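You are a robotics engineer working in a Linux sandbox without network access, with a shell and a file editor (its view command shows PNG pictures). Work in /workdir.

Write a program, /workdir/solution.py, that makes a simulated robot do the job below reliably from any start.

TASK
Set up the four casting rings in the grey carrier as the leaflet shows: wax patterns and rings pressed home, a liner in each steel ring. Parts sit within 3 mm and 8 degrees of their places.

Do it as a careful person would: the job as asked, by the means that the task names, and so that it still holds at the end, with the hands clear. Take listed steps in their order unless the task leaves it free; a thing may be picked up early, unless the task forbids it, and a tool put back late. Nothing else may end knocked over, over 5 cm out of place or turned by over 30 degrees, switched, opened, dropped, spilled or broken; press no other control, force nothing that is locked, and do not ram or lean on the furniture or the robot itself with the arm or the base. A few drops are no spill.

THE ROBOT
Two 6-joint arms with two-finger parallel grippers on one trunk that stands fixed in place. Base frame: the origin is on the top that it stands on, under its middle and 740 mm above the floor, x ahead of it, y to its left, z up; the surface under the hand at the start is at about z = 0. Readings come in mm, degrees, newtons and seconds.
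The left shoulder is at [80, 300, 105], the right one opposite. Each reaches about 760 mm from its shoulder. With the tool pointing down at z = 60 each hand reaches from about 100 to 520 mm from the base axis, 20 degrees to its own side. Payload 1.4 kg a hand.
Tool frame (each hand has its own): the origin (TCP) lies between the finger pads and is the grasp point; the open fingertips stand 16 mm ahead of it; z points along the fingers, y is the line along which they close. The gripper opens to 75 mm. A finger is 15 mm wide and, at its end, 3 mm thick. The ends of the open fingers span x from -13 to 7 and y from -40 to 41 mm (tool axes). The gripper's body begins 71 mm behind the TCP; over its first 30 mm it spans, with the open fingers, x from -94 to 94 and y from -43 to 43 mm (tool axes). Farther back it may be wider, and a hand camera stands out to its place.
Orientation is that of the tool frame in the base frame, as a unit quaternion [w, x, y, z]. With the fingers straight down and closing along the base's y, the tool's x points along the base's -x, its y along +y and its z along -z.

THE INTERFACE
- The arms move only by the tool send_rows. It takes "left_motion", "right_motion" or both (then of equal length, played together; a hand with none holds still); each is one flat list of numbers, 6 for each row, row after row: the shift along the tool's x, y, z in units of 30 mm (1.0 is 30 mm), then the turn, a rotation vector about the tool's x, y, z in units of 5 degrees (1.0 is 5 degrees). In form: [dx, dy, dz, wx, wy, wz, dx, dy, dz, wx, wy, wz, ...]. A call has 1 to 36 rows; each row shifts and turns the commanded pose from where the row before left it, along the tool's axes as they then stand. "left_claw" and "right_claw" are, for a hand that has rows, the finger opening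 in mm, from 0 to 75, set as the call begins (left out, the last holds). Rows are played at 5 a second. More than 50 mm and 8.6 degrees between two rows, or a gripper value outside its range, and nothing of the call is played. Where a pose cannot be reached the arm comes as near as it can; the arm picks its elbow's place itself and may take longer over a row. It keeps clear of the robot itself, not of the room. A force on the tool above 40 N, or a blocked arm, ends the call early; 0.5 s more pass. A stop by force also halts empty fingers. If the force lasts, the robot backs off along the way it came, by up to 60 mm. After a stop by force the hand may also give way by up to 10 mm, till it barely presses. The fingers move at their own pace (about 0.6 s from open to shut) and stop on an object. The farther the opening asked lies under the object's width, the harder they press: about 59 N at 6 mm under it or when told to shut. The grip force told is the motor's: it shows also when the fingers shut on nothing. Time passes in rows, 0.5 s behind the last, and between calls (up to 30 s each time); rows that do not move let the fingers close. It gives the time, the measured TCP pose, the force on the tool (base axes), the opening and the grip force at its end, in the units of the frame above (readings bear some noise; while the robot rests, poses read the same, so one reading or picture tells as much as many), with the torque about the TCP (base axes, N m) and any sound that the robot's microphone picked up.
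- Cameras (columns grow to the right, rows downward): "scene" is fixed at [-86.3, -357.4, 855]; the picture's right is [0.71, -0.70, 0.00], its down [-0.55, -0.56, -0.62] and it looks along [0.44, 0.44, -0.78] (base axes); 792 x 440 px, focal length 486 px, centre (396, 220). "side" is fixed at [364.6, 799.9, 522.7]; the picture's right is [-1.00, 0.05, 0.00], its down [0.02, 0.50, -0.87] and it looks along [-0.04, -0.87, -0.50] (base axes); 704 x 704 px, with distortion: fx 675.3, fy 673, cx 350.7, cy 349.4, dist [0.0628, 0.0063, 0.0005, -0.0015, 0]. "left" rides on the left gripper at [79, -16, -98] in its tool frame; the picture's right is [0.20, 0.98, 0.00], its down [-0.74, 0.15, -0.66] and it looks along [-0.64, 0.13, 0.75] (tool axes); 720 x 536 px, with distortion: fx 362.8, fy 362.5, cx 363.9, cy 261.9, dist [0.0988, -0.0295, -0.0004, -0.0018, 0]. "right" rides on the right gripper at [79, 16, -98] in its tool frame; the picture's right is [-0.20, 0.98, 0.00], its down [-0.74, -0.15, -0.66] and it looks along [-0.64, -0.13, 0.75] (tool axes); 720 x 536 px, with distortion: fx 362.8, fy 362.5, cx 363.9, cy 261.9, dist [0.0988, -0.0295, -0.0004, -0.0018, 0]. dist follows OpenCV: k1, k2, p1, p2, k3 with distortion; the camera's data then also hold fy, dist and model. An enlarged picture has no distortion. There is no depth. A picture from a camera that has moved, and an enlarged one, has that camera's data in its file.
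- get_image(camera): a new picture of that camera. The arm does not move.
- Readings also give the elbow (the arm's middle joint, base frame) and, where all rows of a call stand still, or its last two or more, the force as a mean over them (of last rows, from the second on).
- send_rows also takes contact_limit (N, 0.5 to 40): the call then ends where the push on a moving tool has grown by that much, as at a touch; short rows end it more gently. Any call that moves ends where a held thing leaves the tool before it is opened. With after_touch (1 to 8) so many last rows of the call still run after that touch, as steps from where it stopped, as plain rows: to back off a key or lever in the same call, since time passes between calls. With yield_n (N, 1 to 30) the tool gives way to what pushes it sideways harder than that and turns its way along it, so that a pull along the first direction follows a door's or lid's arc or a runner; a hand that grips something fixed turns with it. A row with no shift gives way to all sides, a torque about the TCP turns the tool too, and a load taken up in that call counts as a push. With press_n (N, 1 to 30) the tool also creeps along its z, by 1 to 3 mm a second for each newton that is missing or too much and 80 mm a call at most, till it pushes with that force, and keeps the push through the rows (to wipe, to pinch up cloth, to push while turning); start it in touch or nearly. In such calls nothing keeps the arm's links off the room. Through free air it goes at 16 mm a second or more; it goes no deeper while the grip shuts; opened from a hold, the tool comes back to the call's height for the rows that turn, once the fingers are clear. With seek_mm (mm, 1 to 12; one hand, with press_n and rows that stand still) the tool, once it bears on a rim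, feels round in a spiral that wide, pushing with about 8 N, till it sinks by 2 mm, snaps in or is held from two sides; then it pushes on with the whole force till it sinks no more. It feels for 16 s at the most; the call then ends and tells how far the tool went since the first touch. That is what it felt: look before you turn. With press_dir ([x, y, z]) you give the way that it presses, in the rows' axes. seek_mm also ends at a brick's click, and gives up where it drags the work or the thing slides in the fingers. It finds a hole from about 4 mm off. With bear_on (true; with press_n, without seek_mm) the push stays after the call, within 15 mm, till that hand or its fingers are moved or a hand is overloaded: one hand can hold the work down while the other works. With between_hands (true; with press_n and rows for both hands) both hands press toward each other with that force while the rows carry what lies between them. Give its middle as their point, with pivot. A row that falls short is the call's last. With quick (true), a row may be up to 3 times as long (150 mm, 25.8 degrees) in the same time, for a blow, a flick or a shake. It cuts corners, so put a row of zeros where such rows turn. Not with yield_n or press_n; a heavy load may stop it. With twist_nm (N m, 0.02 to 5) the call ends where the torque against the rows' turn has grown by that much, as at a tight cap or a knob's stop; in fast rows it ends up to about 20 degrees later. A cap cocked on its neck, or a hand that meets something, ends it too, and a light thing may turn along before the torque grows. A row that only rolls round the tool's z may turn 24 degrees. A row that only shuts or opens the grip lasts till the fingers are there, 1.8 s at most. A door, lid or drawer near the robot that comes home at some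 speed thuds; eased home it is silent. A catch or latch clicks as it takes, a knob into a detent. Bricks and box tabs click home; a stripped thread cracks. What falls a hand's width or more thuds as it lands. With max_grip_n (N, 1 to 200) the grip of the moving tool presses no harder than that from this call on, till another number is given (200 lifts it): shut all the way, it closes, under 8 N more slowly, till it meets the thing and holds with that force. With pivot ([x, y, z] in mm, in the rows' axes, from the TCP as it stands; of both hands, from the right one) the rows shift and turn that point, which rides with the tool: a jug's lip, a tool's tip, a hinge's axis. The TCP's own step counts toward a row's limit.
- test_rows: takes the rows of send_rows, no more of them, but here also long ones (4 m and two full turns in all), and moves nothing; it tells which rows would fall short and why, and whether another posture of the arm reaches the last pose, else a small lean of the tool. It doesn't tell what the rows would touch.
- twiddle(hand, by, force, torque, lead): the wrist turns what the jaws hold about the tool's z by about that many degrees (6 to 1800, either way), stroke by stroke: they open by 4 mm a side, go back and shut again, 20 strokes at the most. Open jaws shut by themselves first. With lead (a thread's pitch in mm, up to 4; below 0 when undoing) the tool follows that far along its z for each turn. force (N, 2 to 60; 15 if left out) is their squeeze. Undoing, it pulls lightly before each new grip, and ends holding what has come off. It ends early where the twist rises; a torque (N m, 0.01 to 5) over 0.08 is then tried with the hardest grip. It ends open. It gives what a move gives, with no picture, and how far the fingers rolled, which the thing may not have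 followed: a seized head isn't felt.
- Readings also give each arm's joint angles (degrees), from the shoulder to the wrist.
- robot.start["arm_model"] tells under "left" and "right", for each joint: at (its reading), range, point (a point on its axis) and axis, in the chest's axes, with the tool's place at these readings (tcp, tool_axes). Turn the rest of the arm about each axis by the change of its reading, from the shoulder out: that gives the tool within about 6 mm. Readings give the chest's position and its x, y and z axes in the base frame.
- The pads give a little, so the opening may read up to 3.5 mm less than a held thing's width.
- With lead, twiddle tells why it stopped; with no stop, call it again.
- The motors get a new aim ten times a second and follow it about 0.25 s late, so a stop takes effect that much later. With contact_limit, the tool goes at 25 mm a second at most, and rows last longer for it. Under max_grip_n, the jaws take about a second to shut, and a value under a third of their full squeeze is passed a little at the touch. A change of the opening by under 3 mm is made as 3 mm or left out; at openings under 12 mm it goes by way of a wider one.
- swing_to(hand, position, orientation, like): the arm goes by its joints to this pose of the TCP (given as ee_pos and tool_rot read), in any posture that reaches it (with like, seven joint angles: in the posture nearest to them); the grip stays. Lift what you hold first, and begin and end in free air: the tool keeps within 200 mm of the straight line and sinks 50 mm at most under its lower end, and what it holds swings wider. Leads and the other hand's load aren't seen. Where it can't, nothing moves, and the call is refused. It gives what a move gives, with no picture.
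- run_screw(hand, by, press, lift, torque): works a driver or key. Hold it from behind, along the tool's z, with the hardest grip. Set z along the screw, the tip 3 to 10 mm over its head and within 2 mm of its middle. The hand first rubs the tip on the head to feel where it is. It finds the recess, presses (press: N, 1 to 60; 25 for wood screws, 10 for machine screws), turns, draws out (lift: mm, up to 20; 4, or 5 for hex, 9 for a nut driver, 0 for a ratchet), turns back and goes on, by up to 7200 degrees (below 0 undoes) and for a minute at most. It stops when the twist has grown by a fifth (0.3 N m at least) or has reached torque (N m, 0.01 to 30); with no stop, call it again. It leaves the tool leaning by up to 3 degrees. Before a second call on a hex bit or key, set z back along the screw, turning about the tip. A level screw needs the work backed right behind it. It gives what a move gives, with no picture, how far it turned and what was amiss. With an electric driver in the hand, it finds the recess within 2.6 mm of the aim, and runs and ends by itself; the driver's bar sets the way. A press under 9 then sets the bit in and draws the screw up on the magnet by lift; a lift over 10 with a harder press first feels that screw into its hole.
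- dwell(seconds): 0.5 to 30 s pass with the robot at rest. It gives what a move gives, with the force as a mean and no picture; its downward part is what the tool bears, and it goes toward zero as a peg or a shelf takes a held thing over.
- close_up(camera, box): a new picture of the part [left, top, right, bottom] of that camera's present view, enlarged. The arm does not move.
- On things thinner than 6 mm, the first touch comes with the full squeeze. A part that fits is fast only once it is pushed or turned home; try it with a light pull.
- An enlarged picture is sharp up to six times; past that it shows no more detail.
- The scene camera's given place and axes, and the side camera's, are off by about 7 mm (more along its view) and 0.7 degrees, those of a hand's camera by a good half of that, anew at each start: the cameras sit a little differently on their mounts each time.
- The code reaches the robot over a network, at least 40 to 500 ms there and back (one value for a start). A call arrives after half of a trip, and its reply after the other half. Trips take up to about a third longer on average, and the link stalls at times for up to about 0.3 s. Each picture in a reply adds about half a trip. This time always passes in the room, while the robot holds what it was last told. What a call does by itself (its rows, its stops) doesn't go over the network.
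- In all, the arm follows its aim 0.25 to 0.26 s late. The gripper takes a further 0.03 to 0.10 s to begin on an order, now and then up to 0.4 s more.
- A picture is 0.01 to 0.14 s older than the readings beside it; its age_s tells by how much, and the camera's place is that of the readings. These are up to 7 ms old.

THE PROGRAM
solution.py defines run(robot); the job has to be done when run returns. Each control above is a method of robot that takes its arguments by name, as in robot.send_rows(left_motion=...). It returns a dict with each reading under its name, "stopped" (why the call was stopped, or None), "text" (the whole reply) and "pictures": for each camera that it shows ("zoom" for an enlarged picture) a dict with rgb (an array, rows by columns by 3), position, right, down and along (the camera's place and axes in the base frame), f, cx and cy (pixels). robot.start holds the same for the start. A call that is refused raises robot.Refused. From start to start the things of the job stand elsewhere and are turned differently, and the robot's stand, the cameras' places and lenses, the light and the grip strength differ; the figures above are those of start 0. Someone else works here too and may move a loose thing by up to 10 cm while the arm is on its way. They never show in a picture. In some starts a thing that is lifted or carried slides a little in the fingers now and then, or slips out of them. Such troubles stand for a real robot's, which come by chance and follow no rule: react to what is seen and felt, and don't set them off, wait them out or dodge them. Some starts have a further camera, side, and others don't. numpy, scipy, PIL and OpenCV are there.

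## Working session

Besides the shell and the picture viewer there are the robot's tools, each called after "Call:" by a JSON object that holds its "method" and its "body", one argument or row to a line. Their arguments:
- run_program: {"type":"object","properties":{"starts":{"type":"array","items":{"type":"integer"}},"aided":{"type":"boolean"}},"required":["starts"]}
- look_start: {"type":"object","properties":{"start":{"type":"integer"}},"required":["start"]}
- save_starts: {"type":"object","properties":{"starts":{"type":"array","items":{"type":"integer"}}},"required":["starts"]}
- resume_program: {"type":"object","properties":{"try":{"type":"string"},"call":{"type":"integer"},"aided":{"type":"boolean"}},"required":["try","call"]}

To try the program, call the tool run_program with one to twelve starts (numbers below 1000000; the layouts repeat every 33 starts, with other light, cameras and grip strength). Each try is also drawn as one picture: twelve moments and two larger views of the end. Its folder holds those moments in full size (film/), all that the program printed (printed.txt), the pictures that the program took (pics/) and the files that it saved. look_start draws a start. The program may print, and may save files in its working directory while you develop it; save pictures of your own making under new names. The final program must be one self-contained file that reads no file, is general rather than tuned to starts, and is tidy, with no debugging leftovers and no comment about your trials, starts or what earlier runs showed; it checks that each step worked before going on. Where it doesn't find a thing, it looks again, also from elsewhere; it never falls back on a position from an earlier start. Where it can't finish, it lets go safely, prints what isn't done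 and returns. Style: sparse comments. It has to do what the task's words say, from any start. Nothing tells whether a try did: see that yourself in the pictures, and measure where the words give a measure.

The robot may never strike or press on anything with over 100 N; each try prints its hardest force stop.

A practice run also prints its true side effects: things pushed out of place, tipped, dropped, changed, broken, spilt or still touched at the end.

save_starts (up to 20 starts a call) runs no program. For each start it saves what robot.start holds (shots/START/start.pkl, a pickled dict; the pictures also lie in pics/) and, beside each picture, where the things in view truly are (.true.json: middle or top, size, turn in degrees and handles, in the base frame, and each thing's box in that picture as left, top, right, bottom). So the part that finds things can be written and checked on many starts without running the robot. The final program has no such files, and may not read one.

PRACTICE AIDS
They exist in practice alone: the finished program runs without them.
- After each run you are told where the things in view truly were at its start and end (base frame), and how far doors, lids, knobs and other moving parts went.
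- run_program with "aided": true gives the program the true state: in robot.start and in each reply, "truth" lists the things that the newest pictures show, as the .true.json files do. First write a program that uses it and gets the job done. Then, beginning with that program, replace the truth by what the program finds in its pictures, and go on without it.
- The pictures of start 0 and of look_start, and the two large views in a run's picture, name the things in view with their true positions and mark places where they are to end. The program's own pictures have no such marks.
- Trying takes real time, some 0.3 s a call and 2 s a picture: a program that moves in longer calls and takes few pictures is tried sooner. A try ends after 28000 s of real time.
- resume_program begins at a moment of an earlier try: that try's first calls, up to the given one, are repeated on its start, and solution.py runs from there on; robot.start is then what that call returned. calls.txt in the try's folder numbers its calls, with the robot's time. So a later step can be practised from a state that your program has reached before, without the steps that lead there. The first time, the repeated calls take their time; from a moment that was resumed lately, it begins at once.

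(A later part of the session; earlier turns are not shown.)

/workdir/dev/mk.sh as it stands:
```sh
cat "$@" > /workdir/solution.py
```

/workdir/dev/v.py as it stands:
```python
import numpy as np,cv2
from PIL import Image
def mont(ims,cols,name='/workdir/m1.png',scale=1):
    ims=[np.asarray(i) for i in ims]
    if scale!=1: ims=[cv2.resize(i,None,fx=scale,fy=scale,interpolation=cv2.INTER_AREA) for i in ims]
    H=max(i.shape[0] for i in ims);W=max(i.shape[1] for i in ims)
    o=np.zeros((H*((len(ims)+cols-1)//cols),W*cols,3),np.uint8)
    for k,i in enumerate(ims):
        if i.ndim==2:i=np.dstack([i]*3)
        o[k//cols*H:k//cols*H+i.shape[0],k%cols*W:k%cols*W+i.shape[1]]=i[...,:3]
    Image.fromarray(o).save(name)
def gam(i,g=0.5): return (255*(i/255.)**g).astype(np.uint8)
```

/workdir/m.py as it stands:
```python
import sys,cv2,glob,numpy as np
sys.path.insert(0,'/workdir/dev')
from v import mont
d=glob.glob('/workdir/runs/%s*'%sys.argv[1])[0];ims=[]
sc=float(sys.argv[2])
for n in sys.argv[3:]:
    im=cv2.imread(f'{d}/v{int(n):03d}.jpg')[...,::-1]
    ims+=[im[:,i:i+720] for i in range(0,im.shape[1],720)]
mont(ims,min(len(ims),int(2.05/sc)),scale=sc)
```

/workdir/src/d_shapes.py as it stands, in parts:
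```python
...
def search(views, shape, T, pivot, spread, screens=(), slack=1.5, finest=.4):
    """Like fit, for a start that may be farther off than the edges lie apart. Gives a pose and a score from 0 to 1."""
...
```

View /workdir/m1.png

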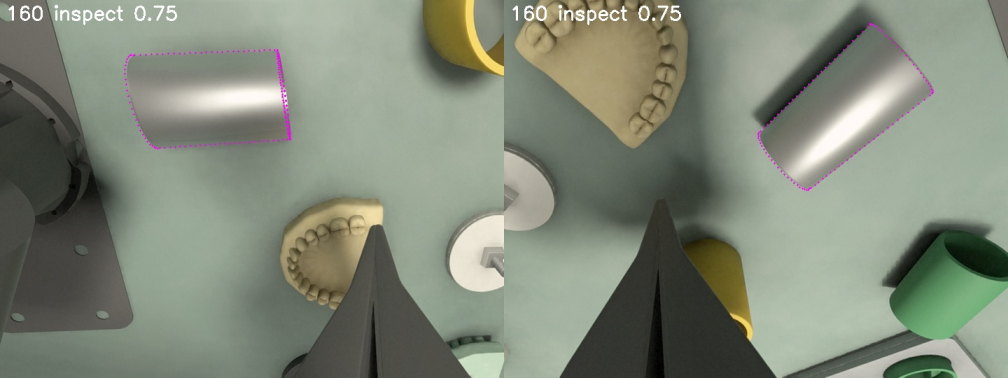

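```bash
cd /workdir; grep -h "out of reach" runs/041*/log.txt | cut -c1-600; echo; awk '/===== red sprue/{f=1} /===== green sprue/{f=0} f' runs/041_start61/log.txt | head -32 | cut -c1-170; echo;  awk '/===== red sprue/{f=1} /===== green sprue/{f=0} f' runs/041_start62/log.txt | head -30 | cut -c1-170; echo; awk '/===== red sprue/{f=1} /===== green sprue/{f=0} f' runs/041_start63/log.txt | head -50 | cut -c1-170
```

```text
[911] short ["right hand out of reach, approached as far as the arm can: row 1 (row 1: the arm can't take that pose from this posture; short by 0.0 mm and 4.0 degrees)", "right joints allow a turn about the tool's z of: [20.0, -220.0]"] [ 43.1  55.6 -29.  -41.4  53.6 -94.7] [ 42.6  57.6 -28.5 -40.3  52.  -95. ]
[802] short ["right hand out of reach, approached as far as the arm can: row 1 (row 1: the arm can't take that pose from this posture; short by 0.0 mm and 3.0 degrees)", "right joints allow a turn about the tool's z of: [150.0, -90.0]"] [ 44.9  18.1  17.6 -65.4  15.4  24.3] [ 45.9  23.2  19.3 -69.5  14.4  25.4]
[959] short ["right hand out of reach, approached as far as the arm can: row 1 (row 1: the arm can't take that pose from this posture; short by 0.0 mm and 3.0 degrees)", "right joints allow a turn about the tool's z of: [110.0, -130.0]"] [ 54.6  30.8 -11.4 -31.4  -0.3  -7.5] [ 55.3  28.1  -9.9 -33.2  -1.7  -8.3]

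[145] ===== red sprue base t=367 cpu=82 rss=498
[151] #1 inspect share 0.91 [233.2 369.7  10.6] 0.38 -0.49
[151] #2 neighbour share 0.14 [230.1 386.2  10.3] 73.39
[151] plan red sprue base worth 18.4 left tilt 0 roll 0 False Grip(height=15.5, girth=np.float64(43.0), opening=np.float64(61.0)) 0
[154] #3 pregrasp share 0.87
[159] grasp miss [ 0.4  0.6  0.  -0.6 -0.  -0.9] -0.04
[161] width 40.4 43.0
[164] #4 held share 0.83 [-1.2  0.2  0.9 -0.1 -0.6  0.3]
[164] fitting 13.42 tilt 1
[167] #5 anchor share 0.74 [ 0.1 -0.2 -0. ]
[167] #6 held share 0.73 [-0.1 -0.   0.1 -0.   0.   0.8]
[170] #7 anchor share 0.65 [-0.3  0.4  0.3]
[170] #8 held share 0.74 [ 0.1  0.  -0.2 -0.1  0.1  0.3]
[170] off hover [-0.9  1.5  2.3  0.2 -0.   0. ]
[172] #9 anchor share 0.65 [0.2 0.5 0.1]
[172] #10 held share 0.79 [ 0.  -0.  -0.   0.  -0.   0.3]
[172] off hover [-0.1 -1.  -1.3 -0.5  0.3  0. ]
[175] #11 anchor share 0.65 [0.3 0.2 0.8]
[175] #12 held share 0.76 [-0.   0.   0.   0.   0.   0.3]
[175] off hover [-0.4  0.3  1.4  0.3  0.1  0. ]
[176] lowered [-1.3  1.1 -4.5]
[177] #13 anchor share 0.61 [0.1 0.4 0.3]
[177] #14 held share 0.80 [-0.8 -0.  -0.  -1.2  7.6  0.3]
[177] seen at [-2.3  1.  -3.8] 8.86
[180] #15 anchor share 0.67 [0.5 1.  0.7]
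[180] #16 held share 0.81 [ 0.6 -0.1 -1.   0.2  1.  -0.1]
[180] seen at [-1.3  0.5 -3.4] after easing 9.45
[186] #17 anchor share 0.73 [-0.4 -0.1  0.2]
[186] #18 review share 0.86 [-1.4  0.2  2.2] 8.28 [86.1 86.4]
[189] #19 anchor share 0.76 [ 0.1  1.2 -0.4]
[192] #20 anchor share 0.74 [-0.6  0.7  0.7]
[192] #21 review share 0.86 [-1.9  0.3  2.7] 8.59 [85.8 86.3]

[135] ===== red sprue base t=314 cpu=74 rss=484
[141] #1 inspect share 0.92 [269.5 194.   11.8] 0.11 0.74
[141] #2 neighbour share 0.30 [269.  178.   15.2] 71.65
[141] plan red sprue base worth 20.0 left tilt 0 roll -0 False Grip(height=15.5, girth=np.float64(43.0), opening=np.float64(61.0)) 0
[144] #3 pregrasp share 0.85
[148] grasp miss [ 0.2 -0.6  0.9  0.2  0.1 -2.4] -0.94
[150] width 40.4 43.0
[153] #4 held share 0.76 [-2.2  0.4  1.   0.1 -0.7  1.3]
[153] fitting 15.0 tilt 1
[156] #5 anchor share 0.74 [ 0.4 -0.3  0. ]
[156] #6 held share 0.83 [ 0.1 -0.  -0.1 -0.2  0.1  3. ]
[159] #7 anchor share 0.74 [ 0.3  0.1 -0.1]
[159] #8 held share 0.80 [0.  0.  0.  0.1 0.  0.7]
[159] off hover [ 1.  -1.3  2.5 -0.2 -0.3  0. ]
[164] #9 anchor share 0.74 [0.5 0.  0.2]
[164] #10 held share 0.81 [ 0.  -0.  -0.  -0.   0.   0.8]
[164] off hover [-0.3  0.1 -0.   0.  -0.5  0. ]
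[167] lowered [ 0.2  0.5 -4.5]
[168] #11 anchor share 0.66 [ 1.   0.  -0.4]
[168] #12 held share 0.79 [-1.2  0.1  0.3  0.3  8.3  0. ]
[168] seen at [-0.7  1.6 -4.1] 8.46
[171] #13 anchor share 0.66 [ 1.1 -0.4 -0.4]
[171] #14 held share 0.81 [ 0.2 -0.  -0.5  0.2  0.2  0.3]
[171] seen at [-0.8  1.6 -4. ] after easing 8.57
[177] #15 anchor share 0.65 [ 1.2 -0.2 -0.6]
[177] #16 review share 0.84 [-1.6  2.1  3.2] 9.39 [83.9 82.9]
[180] #17 anchor share 0.78 [ 0.2 -0.1 -0.1]
[183] #18 anchor share 0.79 [ 0.3 -0.4 -0.2]
[183] #19 review share 0.87 [-0.8  2.4  3.5] 9.65 [87.3 87. ]
[183] #20 review share 0.87 [-0.8  2.4  3.5] 9.65 [87.3 87. ]

[149] ===== red sprue base t=359 cpu=77 rss=492
[155] #1 inspect share 0.92 [273.5 476.8  11.4] 0.07 0.34
[155] #2 neighbour share 0.12 [282.2 461.2   8.5] 88.0
[155] plan red sprue base worth 14.1 left tilt 0 roll -0 False Grip(height=15.5, girth=np.float64(43.0), opening=np.float64(61.0)) 0
[158] #3 pregrasp share 0.85
[163] grasp miss [-0.6 -0.8 -0.7 -0.  -0.4  3.3] 0.65
[165] width 39.0 43.0
[168] #4 held share 0.78 [-0.4  0.2  1.4  0.2 -0.5  1.3]
[168] fitting 9.08 tilt 1
[171] #5 anchor share 0.79 [ 0.6 -0.3 -0. ]
[171] #6 held share 0.79 [-0.   0.   0.1  0.  -0.   1. ]
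[174] #7 anchor share 0.78 [ 0.1 -0.   0.1]
[174] #8 held share 0.81 [ 0.1 -0.  -0.1 -0.   0.1  0.6]
[174] off hover [ 0.3  0.5  1.9 -0.   0.1  0. ]
[177] #9 anchor share 0.77 [0.6 0.2 0.2]
[177] #10 held share 0.82 [-0.   0.   0.  -0.  -0.   0.6]
[177] off hover [-0.9  0.  -0.1  0.2  0.6  0. ]
[179] #11 anchor share 0.78 [0.5 0.2 0.2]
[179] #12 held share 0.82 [ 0.  -0.  -0.  -0.   0.   0.5]
[179] off hover [ 0.1 -0.2  0.9  0.1  0.1  0. ]
[181] lowered [-1.4  0.1 -4.4]
[182] #13 anchor share 0.75 [0.1 0.2 0.3]
[182] #14 held share 0.79 [-1.   0.   0.2 -0.4  9.1 -0.4]
[182] seen at [-2.3 -0.8 -4.4] 9.09
[185] #15 anchor share 0.72 [0.3 0.  0.4]
[185] #16 held share 0.78 [ 0.5 -0.  -0.8  0.5 -0.7  0.5]
[185] seen at [-0.5 -0.3 -4.5] after easing 8.15
[191] #17 anchor share 0.79 [ 0.2 -0.  -0. ]
[191] #18 review share 0.85 [-1.  -0.8  2.3] 7.61 [84.6 84.9]
[194] #19 anchor share 0.75 [ 0.9  0.6 -1.6]
[199] #20 anchor share 0.77 [-0.2  0.2  0.1]
[199] #21 review share 0.67 [-1.  -1.3  2.3] 7.51 [52.2 67.1]
[202] #22 anchor share 0.80 [ 0.8 -0.1  0.2]
[205] touch [0.1 0.4 0.5]
[206]    force [ 0.4 -0.1  2.1] [ 2.4  2.  -1.7]
[214] #23 anchor share 0.77 [-0.1  0.5 -0.5]
[217] #24 anchor share 0.82 [ 0.   0.1 -1.4]
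[217] #25 review share 0.85 [-1.1 -1.1  3.2] 7.91 [84.9 85. ]
[217] SETBACK red sprue base it did not go home
[222] ===== red sprue base t=493 cpu=94 rss=555
[225] #26 anchor share 0.78 [-0.6 -0.4 -0.2]
[228] #27 anchor share 0.86 [ 0.3  0.6 -0.7]
[228] #28 review share 0.74 [-1.1 -1.2  3. ] 7.21 [73.6 72.8]
[233] #29 anchor share 0.75 [-0.3 -0.1  0.5]
[238] touch [-0.4  0.2  0.3]
[239]    force [-0.5  1.3  3.7] [ 0.4 -1.8 -2.7]
[247] #30 anchor share 0.69 [0.1 0.1 0.1]
[250] #31 anchor share 0.78 [0.  0.4 0.1]
[250] #32 review share 0.85 [-0.6 -0.6 -0.2] 0.24 [84.7 84.3]
```

```bash
cd /workdir; cat > t36.py <<'EOF'
import glob,re
for d in sorted(glob.glob('runs/03[79]_*')+glob.glob('runs/04*')):
    cur=None;L=[]
    for l in open(d+'/log.txt'):
        m=re.search(r'===== (.*) t=',l)
        if m:cur=m[1]
        if cur and 'base' in cur:
            if 'lowered' in l: L.append([cur.split()[0],'low'+l.split('lowered')[1].strip()])
            elif L and 'seen at' in l: L[-1].append(l.split('seen at')[1].strip().replace('after easing','E'))
            elif L and ' review ' in l and not L[-1][-1].startswith('R'): L[-1].append('R'+re.search(r'share [\d.]+ (\[.*?\] [\d.]+)',l)[1])
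    for x in L:
        if len(x)>4 or (x[-1].startswith('R') and float(x[-1].split()[-1])>3): print(d[5:],*x,sep=' | ')
    print(d[5:],len(L),'insertions')
EOF
python3 t36.py | grep -v insertions; python3 t36.py | grep insertions | awk '{s+=$2} END {print s, NR}'
```

```text
037_start142 | red | low0.73 [-0.8 -0.2 -4.3] | [-1.1  0.8 -3.6] 7.62 | [-0.4 -1.4 -4.1] E 5.12 | R[-0.4 -0.4 -0.4] 0.26
037_start142 | green | low0.13 [ 1.6  0.5 -4.9] | [-0.9  0.6 -3.4] 8.54 | [ 2.6 -0.4 -3.2] E 7.56 | R[-0.5 -0.6 -0.3] 0.23
037_start142 | blue | low-0.41 [ 0.3 -0.5 -5.4] | [ 0.1  0.1 -4.6] 4.78 | [-0.3  1.  -4.8] E 4.71 | R[ 0.3  0.5 -0.8] 0.21
037_start157 | green | low-0.14 [-0.7 -1.4 -5.1] | [-1.  -2.2 -3.3] 8.09 | [-0.  -0.3 -3. ] E 5.81 | R[ 0.  -0.6 -0.5] 0.13
037_start157 | yellow | low-0.12 [-1.8 -0.9 -5.1] | [-1.8 -1.  -5.5] 3.18 | [-1.7 -0.7 -5.8] E 2.38 | R[-0.2 -0.1 -1.3] 0.05
037_start157 | blue | low0.13 [-0.8  0.5 -4.9] | [-2.5  1.8 -3.4] 5.82 | [-2.2  2.4 -3.3] E 5.9 | R[-0.4  0.3 -1.6] 0.15
037_start41 | red | low0.39 [-0.6  0.9 -4.6] | [-0.4  1.5 -3.4] 6.7 | [-1.   0.6 -3.6] E 7.11 | R[-0.8  1.6  0.9] 0.14
037_start41 | green | low0.53 [-0.8  0.2 -4.5] | [ 0.3  2.  -3.7] 6.48 | [-1.   0.8 -4. ] E 6.03 | R[-0.4  1.4  0.8] 0.18
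037_start41 | blue | low0.2 [-0.8  1.1 -4.8] | [-0.7  1.7 -5.1] 6.77 | [-2.  -0.4 -5.2] E 5.14 | R[-0.   0.5 -1.7] 0.07
037_start44 | red | low0.51 [-1.2  0.9 -4.5] | [-1.1  1.7 -3.6] 7.47 | [ 0.5  1.5 -4.3] E 8.71 | R[0.2 1.1 1.8] 6.9
037_start44 | yellow | low0.0 [-1.5  0.  -5. ] | [-1.4  0.8 -4.7] 5.64 | [-2.   0.2 -6.7] E 0.8 | R[-0.6  0.7 -1.1] 0.12
037_start44 | blue | low-0.95 [-2.1  0.4 -6. ] | [-0.9  1.2 -4.1] 5.32 | [-0.9  0.9 -4.1] E 4.93 | R[0.8 1.2 0.6] 5.08
037_start45 | green | low-1.18 [-1.5  0.3 -6.2] | [-0.4  1.8 -4.1] 7.65 | [ 0.4  2.7 -3.6] E 7.09 | R[ 0.1 -0.1 -0.4] 0.16
037_start45 | blue | low-0.28 [ 0.5  0.2 -5.3] | [-0.1  1.1 -4.9] 6.23 | [ 2.3 -2.  -4.7] E 5.37 | R[ 0.4  0.2 -0.7] 0.15
037_start47 | red | low0.72 [-0.6  0.9 -4.3] | [-2.5  0.1 -3.3] 9.25 | [-2.  -1.3 -3.2] E 9.0 | R[-1.  -0.6  2.1] 7.44
037_start47 | yellow | low0.24 [ 0.2  0.3 -4.8] | [-0.6 -0.2 -4.1] 5.71 | [ 0.8  1.2 -4.7] E 4.52 | R[ 0.2  0.6 -0.1] 0.1
037_start47 | blue | low-0.27 [-0.5  0.1 -5.3] | [-2.   1.  -4.1] 5.87 | [-1.8  1.1 -3.9] E 5.86 | R[-1.6  0.2 -0.2] 0.18
039_start48 | red | low[-1.1  0.3 -5.3] | [-0.4  0.6 -3.7] 6.15 | [-0.3 -0.2 -4.9] E 6.4 | R[0.5 0.5 1. ] 0.16
039_start48 | green | low[-0.1  0.6 -4.4] | [-0.6  1.8 -3.8] 7.29 | [-0.5  2.  -3.9] E 7.21 | R[-1.1  1.3  3.5] 7.47
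039_start48 | yellow | low[-0.5  1.4 -5.3] | [-0.8  1.  -4.3] 5.5 | [ 0.7  0.8 -4.5] E 4.96 | R[ 0.4  0.7 -0.4] 0.11
039_start48 | blue | low[-0.5  1.6 -5. ] | [ 0.   1.3 -4.7] 5.02 | [ 0.7  0.6 -4.8] E 4.68 | R[1.6 1.  1.8] 5.11
039_start49 | red | low[ 0.6 -0.3 -5.3] | [ 0.1  0.1 -5. ] 6.79 | [ 0.  -0.2 -4.6] E 6.96 | R[-0.4 -0.2 -0.7] 0.16
039_start49 | green | low[-1.   0.6 -4.6] | [-2.5  1.2 -3.7] 7.18 | [-2.4  1.3 -3.8] E 7.08 | R[-2.   0.8  2.8] 7.94
039_start49 | yellow | low[-1.4  0.3 -4.5] | [-2.1  0.5 -3.6] 7.34 | [-2.   0.5 -3.8] E 7.25 | R[-0.1  0.  -0.1] 0.18
039_start50 | yellow | low[-1.5  0.  -4.4] | [-1.2  0.4 -4. ] 3.77 | [-1.1  0.4 -5. ] E 5.52 | R[ 0.1  0.9 -1.2] 0.21
039_start51 | green | low[ 1.1 -0.5 -4.8] | [-0.6  1.3 -3.3] 6.8 | [ 1.1 -0.2 -3.5] E 5.96 | R[-0.2  0.6  1.4] 0.11
039_start52 | red | low[-1.4  0.5 -4.7] | [-1.   0.7 -4.4] 4.21 | [-1.2  0.5 -5.3] E 6.65 | R[ 0.1  0.7 -0.7] 0.15
039_start52 | green | low[-0.7  0.4 -4.7] | [-0.4  0.5 -3.9] 5.58 | [-0.1  0.4 -3.6] E 5.45 | R[-0.2  0.8  2.9] 6.1
039_start52 | yellow | low[-1.9  1.  -5.2] | [-0.8  1.2 -4.2] 4.13 | [-2.5  0.4 -5. ] E 3.65 | R[-0.5  0.5 -1.3] 0.08
039_start53 | red | low[-1.1  0.5 -5.1] | [-0.7  1.2 -4.5] 4.31 | [-1.2  0.5 -5.4] E 3.35 | R[-0.   0.6 -0.5] 0.27
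039_start53 | green | low[-1.7  0.1 -4.9] | [-1.1  0.5 -4.1] 4.92 | [-0.7  1.6 -4.8] E 5.17 | R[-0.5 -0.3 -0.6] 0.26
039_start53 | yellow | low[-0.9  0.8 -5. ] | [-1.6  1.3 -4.9] 6.02 | [-2.  -0.1 -4.9] E 4.93 | R[-0.6  0.6 -0.5] 0.14
039_start53 | blue | low[-1.7  1.6 -5.6] | [-2.4  1.5 -4. ] 7.15 | [-0.6  0.5 -5.8] E 6.47 | R[-0.5  0.3  1. ] 5.2
040_start54 | red | low[-0.8  1.5 -4.3] | [-1.1  0.6 -4.7] 6.82 | [-1.1  0.7 -4.7] E 6.58 | R[-0.9 -0.4  2.3] 7.14
040_start54 | green | low[ 0.2 -0.5 -4.9] | [-0.3  0.4 -4.3] 6.54 | [ 0.   0.2 -4.7] E 6.12 | R[-1.   1.7  2.7] 6.17
040_start54 | yellow | low[ 0.   0.6 -4.6] | [-0.3  0.5 -4.5] 4.25 | [-1.9 -0.2 -5.6] E 3.01 | R[-0.7  0.5 -0.5] 0.2
040_start54 | blue | low[-0.2 -0.3 -4.9] | [-0.4  0.3 -4.9] 5.14 | [-0.7 -0.5 -5.1] E 4.11 | R[ 0.3  0.4 -1.7] 0.03
040_start56 | red | low[ 0.1  1.2 -5.2] | [ 1.2  1.5 -4. ] 9.05 | [ 1.6  0.8 -4.2] E 8.77 | R[2.3 2.1 2.2] 9.6
040_start56 | red | low[ 0.1 -0.9 -5. ] | [-0.9 -0.5 -4.1] 6.85 | [-0.8 -0.  -4. ] E 7.17 | R[-0.6  0.9  1.5] 6.99
040_start56 | yellow | low[-0.2  1.1 -4.9] | [-0.5  1.1 -4.6] 3.06 | [ 0.5 -0.3 -5. ] E 2.22 | R[ 0.5 -0.4 -0.7] 0.23
040_start56 | blue | low[-1.   1.  -4.9] | [-0.5  1.1 -4.7] 3.5 | [ 1.   1.7 -5.4] E 3.82 | R[ 0.3 -0.4 -1. ] 0.08
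040_start57 | red | low[-1.7  0.8 -5.3] | [-2.   1.1 -4.1] 9.62 | [-2.3  1.  -4. ] E 9.69 | R[-0.9  0.3  1.9] 7.04
040_start57 | yellow | low[-1.6  0.6 -4.4] | [-1.9  0.5 -3.9] 6.34 | [-1.  -1.1 -3.5] E 6.47 | R[-0.7 -0.5  2.3] 5.51
040_start57 | blue | low[-0.6  1.3 -6.2] | [-1.2  1.6 -4.7] 5.57 | [ 0.5 -0.7 -5.8] E 5.34 | R[-0.3  0.5 -1. ] 0.08
040_start59 | red | low[ 0.1 -0.5 -4.8] | [ 0.8  0.6 -3.6] 7.25 | [ 1.  -0.3 -4.2] E 6.64 | R[ 0.9  0.5 -0.2] 0.15
040_start59 | yellow | low[-0.   0.5 -4.2] | [-0.7  1.3 -2.8] 6.26 | [-0.7  1.1 -3.5] E 6.7 | R[-0.5  2.5  1.6] 6.5
040_start59 | blue | low[-0.4  2.  -6. ] | [-1.   1.4 -5.7] 5.45 | [-0.9  1.5 -6. ] E 5.15 | R[-0.8  0.4  1.9] 4.96
040_start60 | red | low[ 0.1 -0.3 -4.6] | [ 0.6  0.7 -3.7] 7.3 | [ 1.2 -0.5 -4. ] E 6.78 | R[ 0.9 -0.3 -0.7] 0.18
040_start60 | green | low[-0.1 -0.1 -5.5] | [-0.2  0.2 -4.6] 5.98 | [ 1.1 -1.4 -5.6] E 3.54 | R[ 0.8 -0.2 -0.4] 0.28
040_start60 | blue | low[-0.6  0.7 -4.7] | [ 0.   0.8 -4.7] 5.86 | [-0.3  0.3 -4.9] E 5.44 | R[1.5 1.4 0.6] 5.23
040_start82 | green | low[-0.5  0.3 -4.6] | [-1.1  1.2 -4.3] 7.56 | [ 0.6  0.6 -4.5] E 6.75 | R[-0.1  1.2  2.2] 6.58
040_start82 | yellow | low[-1.2  1.2 -5.8] | [-1.6  0.  -5.6] 6.13 | [-0.3  2.6 -5.9] E 5.6 | R[-0.5  0.6 -0.1] 0.03
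040_start82 | blue | low[-1.2 -0.5 -5. ] | [-2.4  0.8 -3.8] 6.2 | [-0.6  0.2 -4.5] E 5.2 | R[-0.3 -0.3 -1.9] 0.02
041_start61 | red | low[-1.3  1.1 -4.5] | [-2.3  1.  -3.8] 8.86 | [-1.3  0.5 -3.4] E 9.45 | R[-1.4  0.2  2.2] 8.28
041_start61 | yellow | low[-1.   0.9 -5.5] | [-1.3  0.7 -5.5] 6.49 | [ 0.2  1.  -4. ] E 6.53 | R[-0.2  0.9 -0.1] 0.05
041_start61 | blue | low[ 0.8  0.6 -5.4] | [-0.4  0.6 -4.9] 3.34 | [ 1.9  0.4 -6.1] E 1.04 | R[ 1.  -0.  -1.2] 0.18
041_start62 | red | low[ 0.2  0.5 -4.5] | [-0.7  1.6 -4.1] 8.46 | [-0.8  1.6 -4. ] E 8.57 | R[-1.6  2.1  3.2] 9.39
041_start62 | red | low[-0.3 -0.  -4.4] | [ 0.4 -0.  -4.1] 7.41 | [ 0.2  0.  -4.2] E 7.09 | R[-0.6 -0.3 -0.6] 0.17
041_start62 | yellow | low[ 0.5  0.5 -4.8] | [ 0.3  0.8 -4.4] 5.22 | [ 0.6  0.8 -4.6] E 4.45 | R[-0.2  0.8 -0.2] 0.04
041_start63 | red | low[-1.4  0.1 -4.4] | [-2.3 -0.8 -4.4] 9.09 | [-0.5 -0.3 -4.5] E 8.15 | R[-1.  -0.8  2.3] 7.61
041_start63 | green | low[-1.3  0.1 -4.5] | [-2.3  0.3 -4.3] 7.96 | [-0.3  1.9 -4.7] E 5.27 | R[-0.1  0.6 -0.6] 0.2
041_start63 | yellow | low[-0.6 -0.7 -4.5] | [-0.8 -0.5 -4.1] 5.11 | [ 0.3 -1.4 -4.1] E 3.91 | R[-0.3 -0.4 -0.2] 0.17
041_start63 | blue | low[-1.6  0.7 -5.3] | [-2.9  1.8 -3.6] 6.57 | [-1.5  0.8 -4.2] E 5.59 | R[-2.1  0.8  2.2] 5.74
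041_start64 | red | low[-0.  -0.6 -5.9] | [-0.9  1.4 -3.2] 7.84 | [-0.   0.1 -4.9] E 6.82 | R[-0.7  0.9  1.9] 7.31
041_start64 | yellow | low[ 0.9 -1.1 -4.4] | [-0.2 -0.6 -4.1] 5.49 | [ 1.7 -1.4 -5.4] E 2.55 | R[ 0.6 -0.6 -1.2] 0.2
041_start64 | blue | low[ 0.1  0.5 -5.2] | [-0.1  0.6 -4.3] 5.34 | [-1.9 -0.7 -5.1] E 2.94 | R[-0.3  0.8 -2. ] 0.13
041_start65 | red | low[-1.4 -0.5 -4.2] | [-0.3  1.1 -3.7] 6.55 | [-1.2 -1.6 -6.7] E 0.38 | R[-0.4 -0.6 -0.6] 0.12
041_start65 | green | low[-1.9 -0.2 -5.1] | [-0.4  0.6 -4.6] 5.81 | [-1.9 -0.1 -4.8] E 3.1 | R[-0.6  0.1 -0.4] 0.11
041_start65 | yellow | low[-0.5  0.1 -5.3] | [-0.3  0.3 -5.6] 5.49 | [-0.4  0.2 -5.5] E 5.34 | R[-0.7  0.6 -0.3] 0.17
041_start65 | blue | low[-2.2 -0.5 -5.2] | [-0.3  0.8 -4.7] 5.27 | [-0.3  0.7 -4.7] E 5.07 | R[0.8 0.5 1.4] 5.05
041_start66 | red | low[ 0.1 -0.3 -5. ] | [-0.5  0.8 -4.1] 8.1 | [-0.2  0.3 -4.6] E 7.62 | R[-0.4  0.8  1.8] 6.88
041_start66 | yellow | low[-0.1  0.6 -5.3] | [-0.4  0.8 -4.5] 5.88 | [ 0.7  0.1 -5.2] E 3.14 | R[-0.4 -0.1 -0.2] 0.11
041_start66 | blue | low[-1.2 -0.  -5.6] | [-0.6  0.2 -5. ] 5.24 | [-2.3 -1.3 -5.5] E 3.93 | R[ 0.2  1.2 -2.4] 0.12
99 24
```

```bash
cd /workdir; sed -n '/^\[354\]/,/^\[5[12].\] =====/p' runs/041_start63/log.txt | grep -v anchor | cut -c1-150; sed -n '/===== yellow wax/,/===== blue wax/p' runs/041_start63/log.txt | grep -v "anchor\|held" | head -60| cut -c1-150
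```

```text
[354] SETBACK blue sprue base stopped in row 11 (left hand): the held thing left the tool; the commanded pose is now the measured one
[356] ===== blue sprue base t=725 cpu=128 rss=555
[362] #69 inspect share 0.17 [257.6 337.5  18.8] 3.01 6.3
[362] #70 around share 0.92 0.04 [246.6 370.5  10.8] 0.09 -0.26
[362] #71 around share 0.88 0.04 [246.6 370.5  10.8] 0.09 -0.22
[362] #72 around share 0.91 0.1 [246.6 370.5  10.8] 0.09 -0.22
[362] #73 around share 0.39 0.1 [276.8 369.1  32.6] 45.13 3.94
[362] #74 around share 0.50 0.1 [246.4 367.5  26.5] 46.22 -2.41
[362] #75 around share 0.90 0.1 [246.6 370.5   5.9] 179.8 -5.09
[362] #76 around share 0.90 0.1 [246.6 370.5   5.9] 179.91 -5.08
[362] #77 around share 0.91 0.1 [246.6 370.5   6. ] 179.69 -5.07
[362] #78 around share 0.34 0.1 [266.2 375.2  23.7] 133.05 -1.95
[362] #79 around share 0.38 0.1 [244.5 365.6  21.9] 133.12 -3.78
[362] #80 neighbour share 0.04 [203.1 393.    7.8] 72.61
[362] plan blue sprue base worth 20.0 left tilt 0 roll 0 False Grip(height=15.5, girth=np.float64(59.0), opening=75) 0
[365] #81 pregrasp share 0.85
[369] grasp miss [-0.8  0.3  0.2 -0.8  0.4 -0.4] -0.15
[371] width 56.0 59.0
[374] #82 held share 0.82 [-0.1  0.3  0.6 -0.  -0.4  1.6]
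[374] fitting 15.0 tilt 2
[379] #84 held share 0.84 [-0.  -0.   0.1 -0.1 -0.1  3.5]
[382] #86 held share 0.83 [ 0.   0.  -0.1  0.1  0.   1. ]
[382] off hover [-0.5  1.   2.6  0.2  0.2  0. ]
[386] #88 held share 0.84 [ 0.  -0.  -0.  -0.  -0.   0.8]
[386] off hover [-0.3  0.2  0.6  0.2  0.2  0. ]
[387] lowered [-1.6  0.7 -5.3]
[388] #90 held share 0.82 [-0.6  0.  -0.3  0.   5.6  0.9]
[388] seen at [-2.9  1.8 -3.6] 6.57
[390] #92 held share 0.81 [ 0.3 -0.1 -0.8 -0.4 -1.2  0.4]
[390] seen at [-1.5  0.8 -4.2] after easing 5.59
[396] #94 review share 0.89 [-2.1  0.8  2.2] 5.74 [89.2 89.4]
[402] #97 review share 0.85 [-2.1  0.7  2. ] 6.08 [84.7 85.1]
[409] touch [ 0.   0.1 -0. ]
[410]    force [0.5 0.7 2.7] [ 5.4 -3.6 -2.2]
[421] #101 review share 0.76 [-2.1  0.8  2.2] 6.03 [76.2 75.8]
[421] SETBACK blue sprue base it did not go home
[426] ===== blue sprue base t=878 cpu=168 rss=555
[432] #104 review share 0.77 [-2.3  0.8  2.5] 5.45 [76.4 77.5]
[440] touch [ 0.3  0.8 -0.5]
[441]    force [0.2 0.9 3.7] [ 5.7 -1.6 -1.9]
[452] #108 review share 0.67 [-1.7  0.8  1.3] 4.75 [67.1 66.9]
[452] SETBACK blue sprue base it did not go home
[457] ===== blue sprue base t=922 cpu=175 rss=555
[463] #111 review share 0.77 [-1.9  0.5  1.7] 6.03 [76.4 76.8]
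[470] touch [ 0.2 -0.2  0.2]
[471]    force [-0.2  0.5  3.1] [ 3.2 -4.1 -2.6]
[482] #115 review share 0.76 [-1.9  0.7  2. ] 5.9 [76.2 76.3]
[482] SETBACK blue sprue base it did not go home
[487] ===== blue sprue base t=962 cpu=181 rss=555
[493] #118 review share 0.86 [-1.9  0.6  2. ] 5.88 [85.7 85.6]
[502] touch [ 0.2 -0.2  0.7]
[503]    force [-0.7 -0.1  2.4] [ 1.   1.2 -3. ]
[514] #122 review share 0.79 [-1.8  0.1  0.2] 0.81 [78.9 79. ]
[514] ===== red wax pattern t=998 cpu=188 rss=555
[794] ===== yellow wax pattern t=1558 cpu=271 rss=555
[800] #181 inspect share 0.46 [411.7 449.4   6.2] 79.42 -1.82
[800] #182 around share 0.74 0.04 [409.9 449.3   5.3] 76.72 -0.33
[800] #183 around share 0.24 0.04 [425.5 452.4   4.2] 94.54 -8.87
[800] #184 around share 0.73 0.04 [409.8 449.3   5.3] 76.6 -0.38
[800] #185 around share 0.32 0.04 [419.4 457.8  12.2] 43.42 -1.39
[800] #186 around share 0.25 0.04 [405.8 489.8  52.8] 48.91 40.28
[800] #187 neighbour share 0.64 [364.8 420.9  26.3] 86.08
[800] plan yellow wax pattern worth 3.5 left tilt 0 roll 0 True Grip(height=32, girth=21.858, opening=39.858000000000004) 0
[803] #188 pregrasp share 0.60
[807] grasp miss [-0.3 -0.   0.1 -0.   0.1 -1.8] -0.06
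[809] width 21.0 21.86
[817] set down 0.61
[826] #189 inspect share 0.67 [190.6  56.9   6.3] 76.88 0.64
[826] plan yellow wax pattern worth 19.2 right tilt 15 roll 0 False Grip(height=32, girth=21.858, opening=39.858000000000004) 0
[831] #190 pregrasp share 0.66
[834] grasp miss [-0.4  0.1 -0.6 -0.3 -0.1  0. ] 0.51
[836] width 21.0 21.86
[838] fitting 15.0 tilt 62
[844] witness [-119.   114.4  111.8] 0.29
[850] off hover [-1.1 -2.6 -3.3 -1.6  1.1 -0. ]
[856] off hover [-0.6 -0.3 -1.  -1.3  1.7 -0. ]
[857] lowered [-1.3 -0.2 -7.7]
[859] seen at [ 0.3 -0.7 -8.2] 2.0
[869] #204 review share 0.64 [-0.8 -0.4  2. ] 0.25 [43.  63.6]
[877] touch [0.  0.1 0.4]
[878]    force [0.5 0.2 4.7] [ 4.8 -1.1  1.3]
[880]    force [-0.4  0.4 10. ] [10.9 -0.4 -1.6]
[891] #208 review share 0.55 [-0.3 -0.7  0.1] 6.24 [55.1 55.3 21.1]
[891] SETBACK yellow wax pattern it did not go home
[896] ===== yellow wax pattern t=1768 cpu=304 rss=555
[902] #211 review share 0.53 [-0.4  0.6 -0.1] 5.98 [25.9 53.  21.7]
[910] touch [-0.1  0.3  0.9]
[911]    force [1.7 1.3 4.6] [ 2.  -0.9 -0.1]
[913]    force [ 2.2  0.4 14.2] [ 2.4 -1.3  0.7]
[915]    force [ 2.3 -0.4 21.8] [ 2.4 -0.8  0.1]
[917]    force [ 1.6  1.  26.9] [ 0.9 -1.3 -1.8]
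[928] #215 review share 0.53 [-0.6  0.   0.2] 6.41 [43.1 52.6 39.4]
[928] SETBACK yellow wax pattern it did not go home
[930] ===== blue wax pattern t=1843 cpu=312 rss=555
[1009] ===== yellow wax pattern t=2001 cpu=343 rss=555
[1015] #243 review share 0.56 [-0.8  0.3  0. ] 6.42 [38.6 56.1 41.1]
[1024] touch [-0.5  0.8  0.6]
[1025] !! send_rows None ['heard: snap']
[1025]    force [3.1 1.5 7.4] [0.1 1.5 0.8]
[1030] ===== small steel ring t=2031 cpu=346 rss=555
[1036] #245 inspect share 0.80 [375.1 212.4  16.8] 89.59 -0.43
[1036] plan small steel ring worth 15.0 left tilt 0 roll 0 True Grip(height=36, girth=np.float64(34.0), opening=np.float64(52.0)) 0
[1039] #246 pregrasp share 0.72
[1043] grasp miss [ 0.9 -0.5  0.6  0.4  0.4  2.1] -0.57
[1045] width 33.2 34.0
[1053] set down 0.29
[1064] #248 inspect share 0.73 [225.9  -8.9  17.4] 89.55 0.19
[1064] plan small steel ring worth 20.0 right tilt 30 roll 0 False Grip(height=36, girth=np.float64(34.0), opening=np.float64(52.0)) 0
[1067] #249 pregrasp share 0.69
[1078] grasp miss [ 28.7   1.6 -24.   -0.    4.3   1.5] 35.48
[1078] SETBACK small steel ring the fingers met something
[1085] ===== small steel ring t=2110 cpu=354 rss=555
[1093] #250 inspect share 0.80 [225.4  -8.2  16.9] 89.63 -0.24
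[1093] plan small steel ring worth 15.0 right tilt 30 roll 0 False Grip(height=36, girth=np.float64(34.0), opening=np.float64(52.0)) 0
```

```bash
cd /workdir; grep "found" runs/041_start63/log.txt | cut -c1-1100; sed -n '/^\[1064\]/,/^\[1140\]/p' runs/041_start63/log.txt | cut -c1-170 | head -24; python3 m.py 041_start63 .7 248 249 251; sed -n 1064,1080p runs/041_start63/calls.txt
```

```text
[149] found [('red sprue base', array([273.5, 476.8,  10.9]), 0), ('green sprue base', array([299.7, 385.5,  11.1]), 0), ('yellow sprue base', array([ -2.9, 487.7,  10.1]), 0), ('blue sprue base', array([192.1, 423.5,  11.1]), 0), ('red wax pattern', array([375. , 314. ,   2.6]), 3), ('green wax pattern', array([309. , 359. ,  13.6]), 3), ('yellow wax pattern', array([420. , 452. ,   5.7]), 3), ('blue wax pattern', array([261. , 578. ,   7.3]), 3), ('small steel ring', array([376.6, 213.9,  16.9]), 3), ('green silicone ring', array([297.8,  32.9,  20.4]), 0), ('yellow silicone ring', array([224.6, 107.6,  27.6]), 0), ('large steel ring', array([156.1, -13. ,  27.1]), 1), ('small ring liner', array([293.5, 120.6,  25.6]), 1), ('large ring liner', array([378.1,  -4. ,  25.4]), 1)]
[700] found [('green wax pattern', array([516. , 467. ,   2.6]), 3), ('large steel ring', array([156. , -12.3,  26.7]), 2)]
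[1366] found [('large steel ring', array([157.5, -12.5,  26.5]), 3)]
[1064] #248 inspect share 0.73 [225.9  -8.9  17.4] 89.55 0.19
[1064] plan small steel ring worth 20.0 right tilt 30 roll 0 False Grip(height=36, girth=np.float64(34.0), opening=np.float64(52.0)) 0
[1067] #249 pregrasp share 0.69
[1078] grasp miss [ 28.7   1.6 -24.   -0.    4.3   1.5] 35.48
[1078] SETBACK small steel ring the fingers met something
[1085] ===== small steel ring t=2110 cpu=354 rss=555
[1093] #250 inspect share 0.80 [225.4  -8.2  16.9] 89.63 -0.24
[1093] plan small steel ring worth 15.0 right tilt 30 roll 0 False Grip(height=36, girth=np.float64(34.0), opening=np.float64(52.0)) 0
[1096] #251 pregrasp share 0.71
[1107] grasp miss [ 28.    0.  -25.3   0.5   3.9   2.6] 36.25
[1107] SETBACK small steel ring the fingers met something
[1114] ===== green silicone ring t=2149 cpu=357 rss=555
[1120] #252 inspect share 0.85 [296.5  31.8  20.9] 89.89 0.86
[1120] plan green silicone ring worth 6.5 left tilt 0 roll 0 True Grip(height=36, girth=np.float64(40.0), opening=np.float64(58.0)) 0
[1123] #253 pregrasp share 0.80
[1129] grasp miss [ 0.7  0.3 -0.4 -0.5  0.2  0.6] 0.45
[1131] width 30.5 40.0
[1134] #254 held share 0.56 [-2.2 -0.   1.2 -0.8  2.6  1.5]
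[1140] set down 0.57
1064 1852.1 s close_up
1065 1853.9 s test_rows
1066 1857.9 s send_rows
1067 1858.1 s close_up
1068 1858.5 s test_rows
1069 1860.2 s send_rows
1070 1861.5 s send_rows
1071 1862.8 s send_rows
1072 1864.0 s send_rows
1073 1865.3 s send_rows
1074 1866.6 s send_rows
1075 1867.9 s send_rows
1076 1869.1 s send_rows
1077 1870.4 s send_rows
1078 1871.7 s send_rows
1079 1872.8 s send_rows
1080 1872.9 s test_rows
```

View /workdir/m1.png

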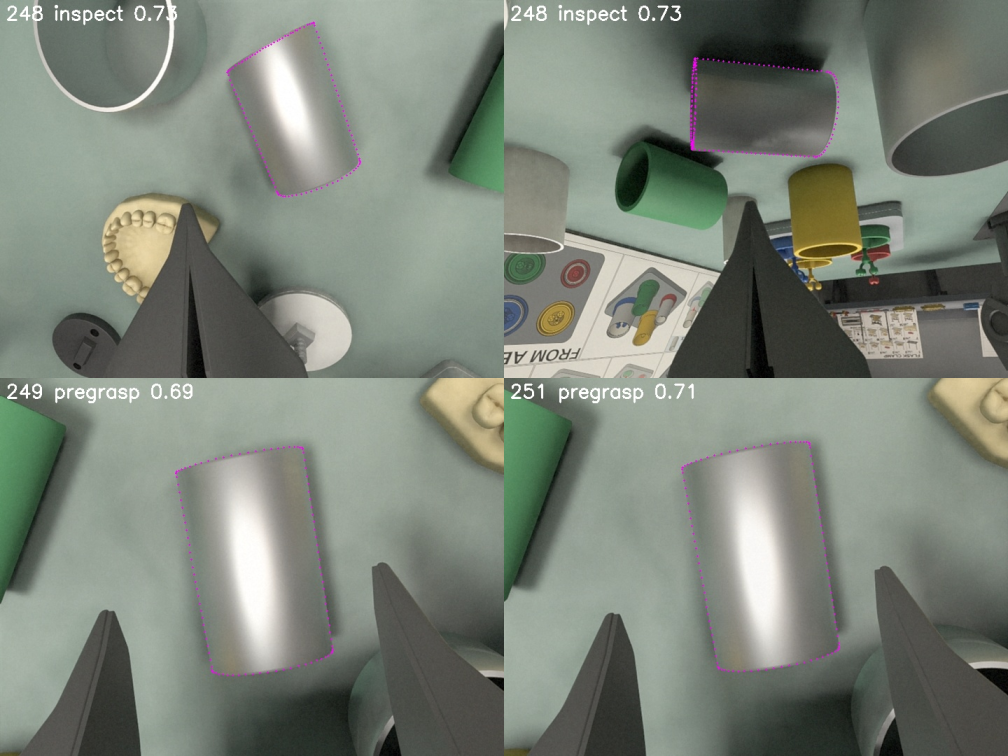

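```bash
cd /workdir; ls; wc -l src/*.py; cat src/mk.sh; df -h /workdir | tail -1
```

```text
dev
e1.py
exp_l1.py
m.py
m1.png
m2.png
o0.txt
o1.txt
pics
probe.py
rep.sh
replay.py
runs
shots
solution.py
src
src_bak1
src_bak2
src_bak3
src_bak4
src_bak5
src_bak6
src_bak7
src_bak8
start0
t1.py
t10.py
t11.py
t12.py
t13.py
t14.py
t15.py
t16.py
t17.py
t18.py
t19.py
t2.py
t20.py
t21.py
t22.py
t23.py
t24.py
t25.py
t26.py
t27.py
t28.py
t29.py
t3.py
t30.py
t31.py
t32.py
t33.py
t34.py
t35.py
t36.py
t4.py
t5.pkl
t5.py
t5b.py
t6.py
t7.py
t8.py
t9.py
top.txt
tr.py
   180 src/a_geometry.py
   287 src/b_arm.py
   171 src/c_view.py
   218 src/d_shapes.py
   363 src/d_things.py
   298 src/e_world.py
    11 src/ed.py
   716 src/f_job.py
    33 src/fake.py
   109 src/x_dev.py
  2386 total
# usage: mk.sh [resume checkpoint] [python expr of part indices] [experiment file]
cd /workdir/src; (cat [a-w]_*.py x_dev.py; echo; echo "RESUME='$1'"; echo "ONLY=${2:-range(14)}"; [ -n "$3" ] && cat $3) > /workdir/solution.py; true
/dev/vda        252G   24G   58G  29% /
```

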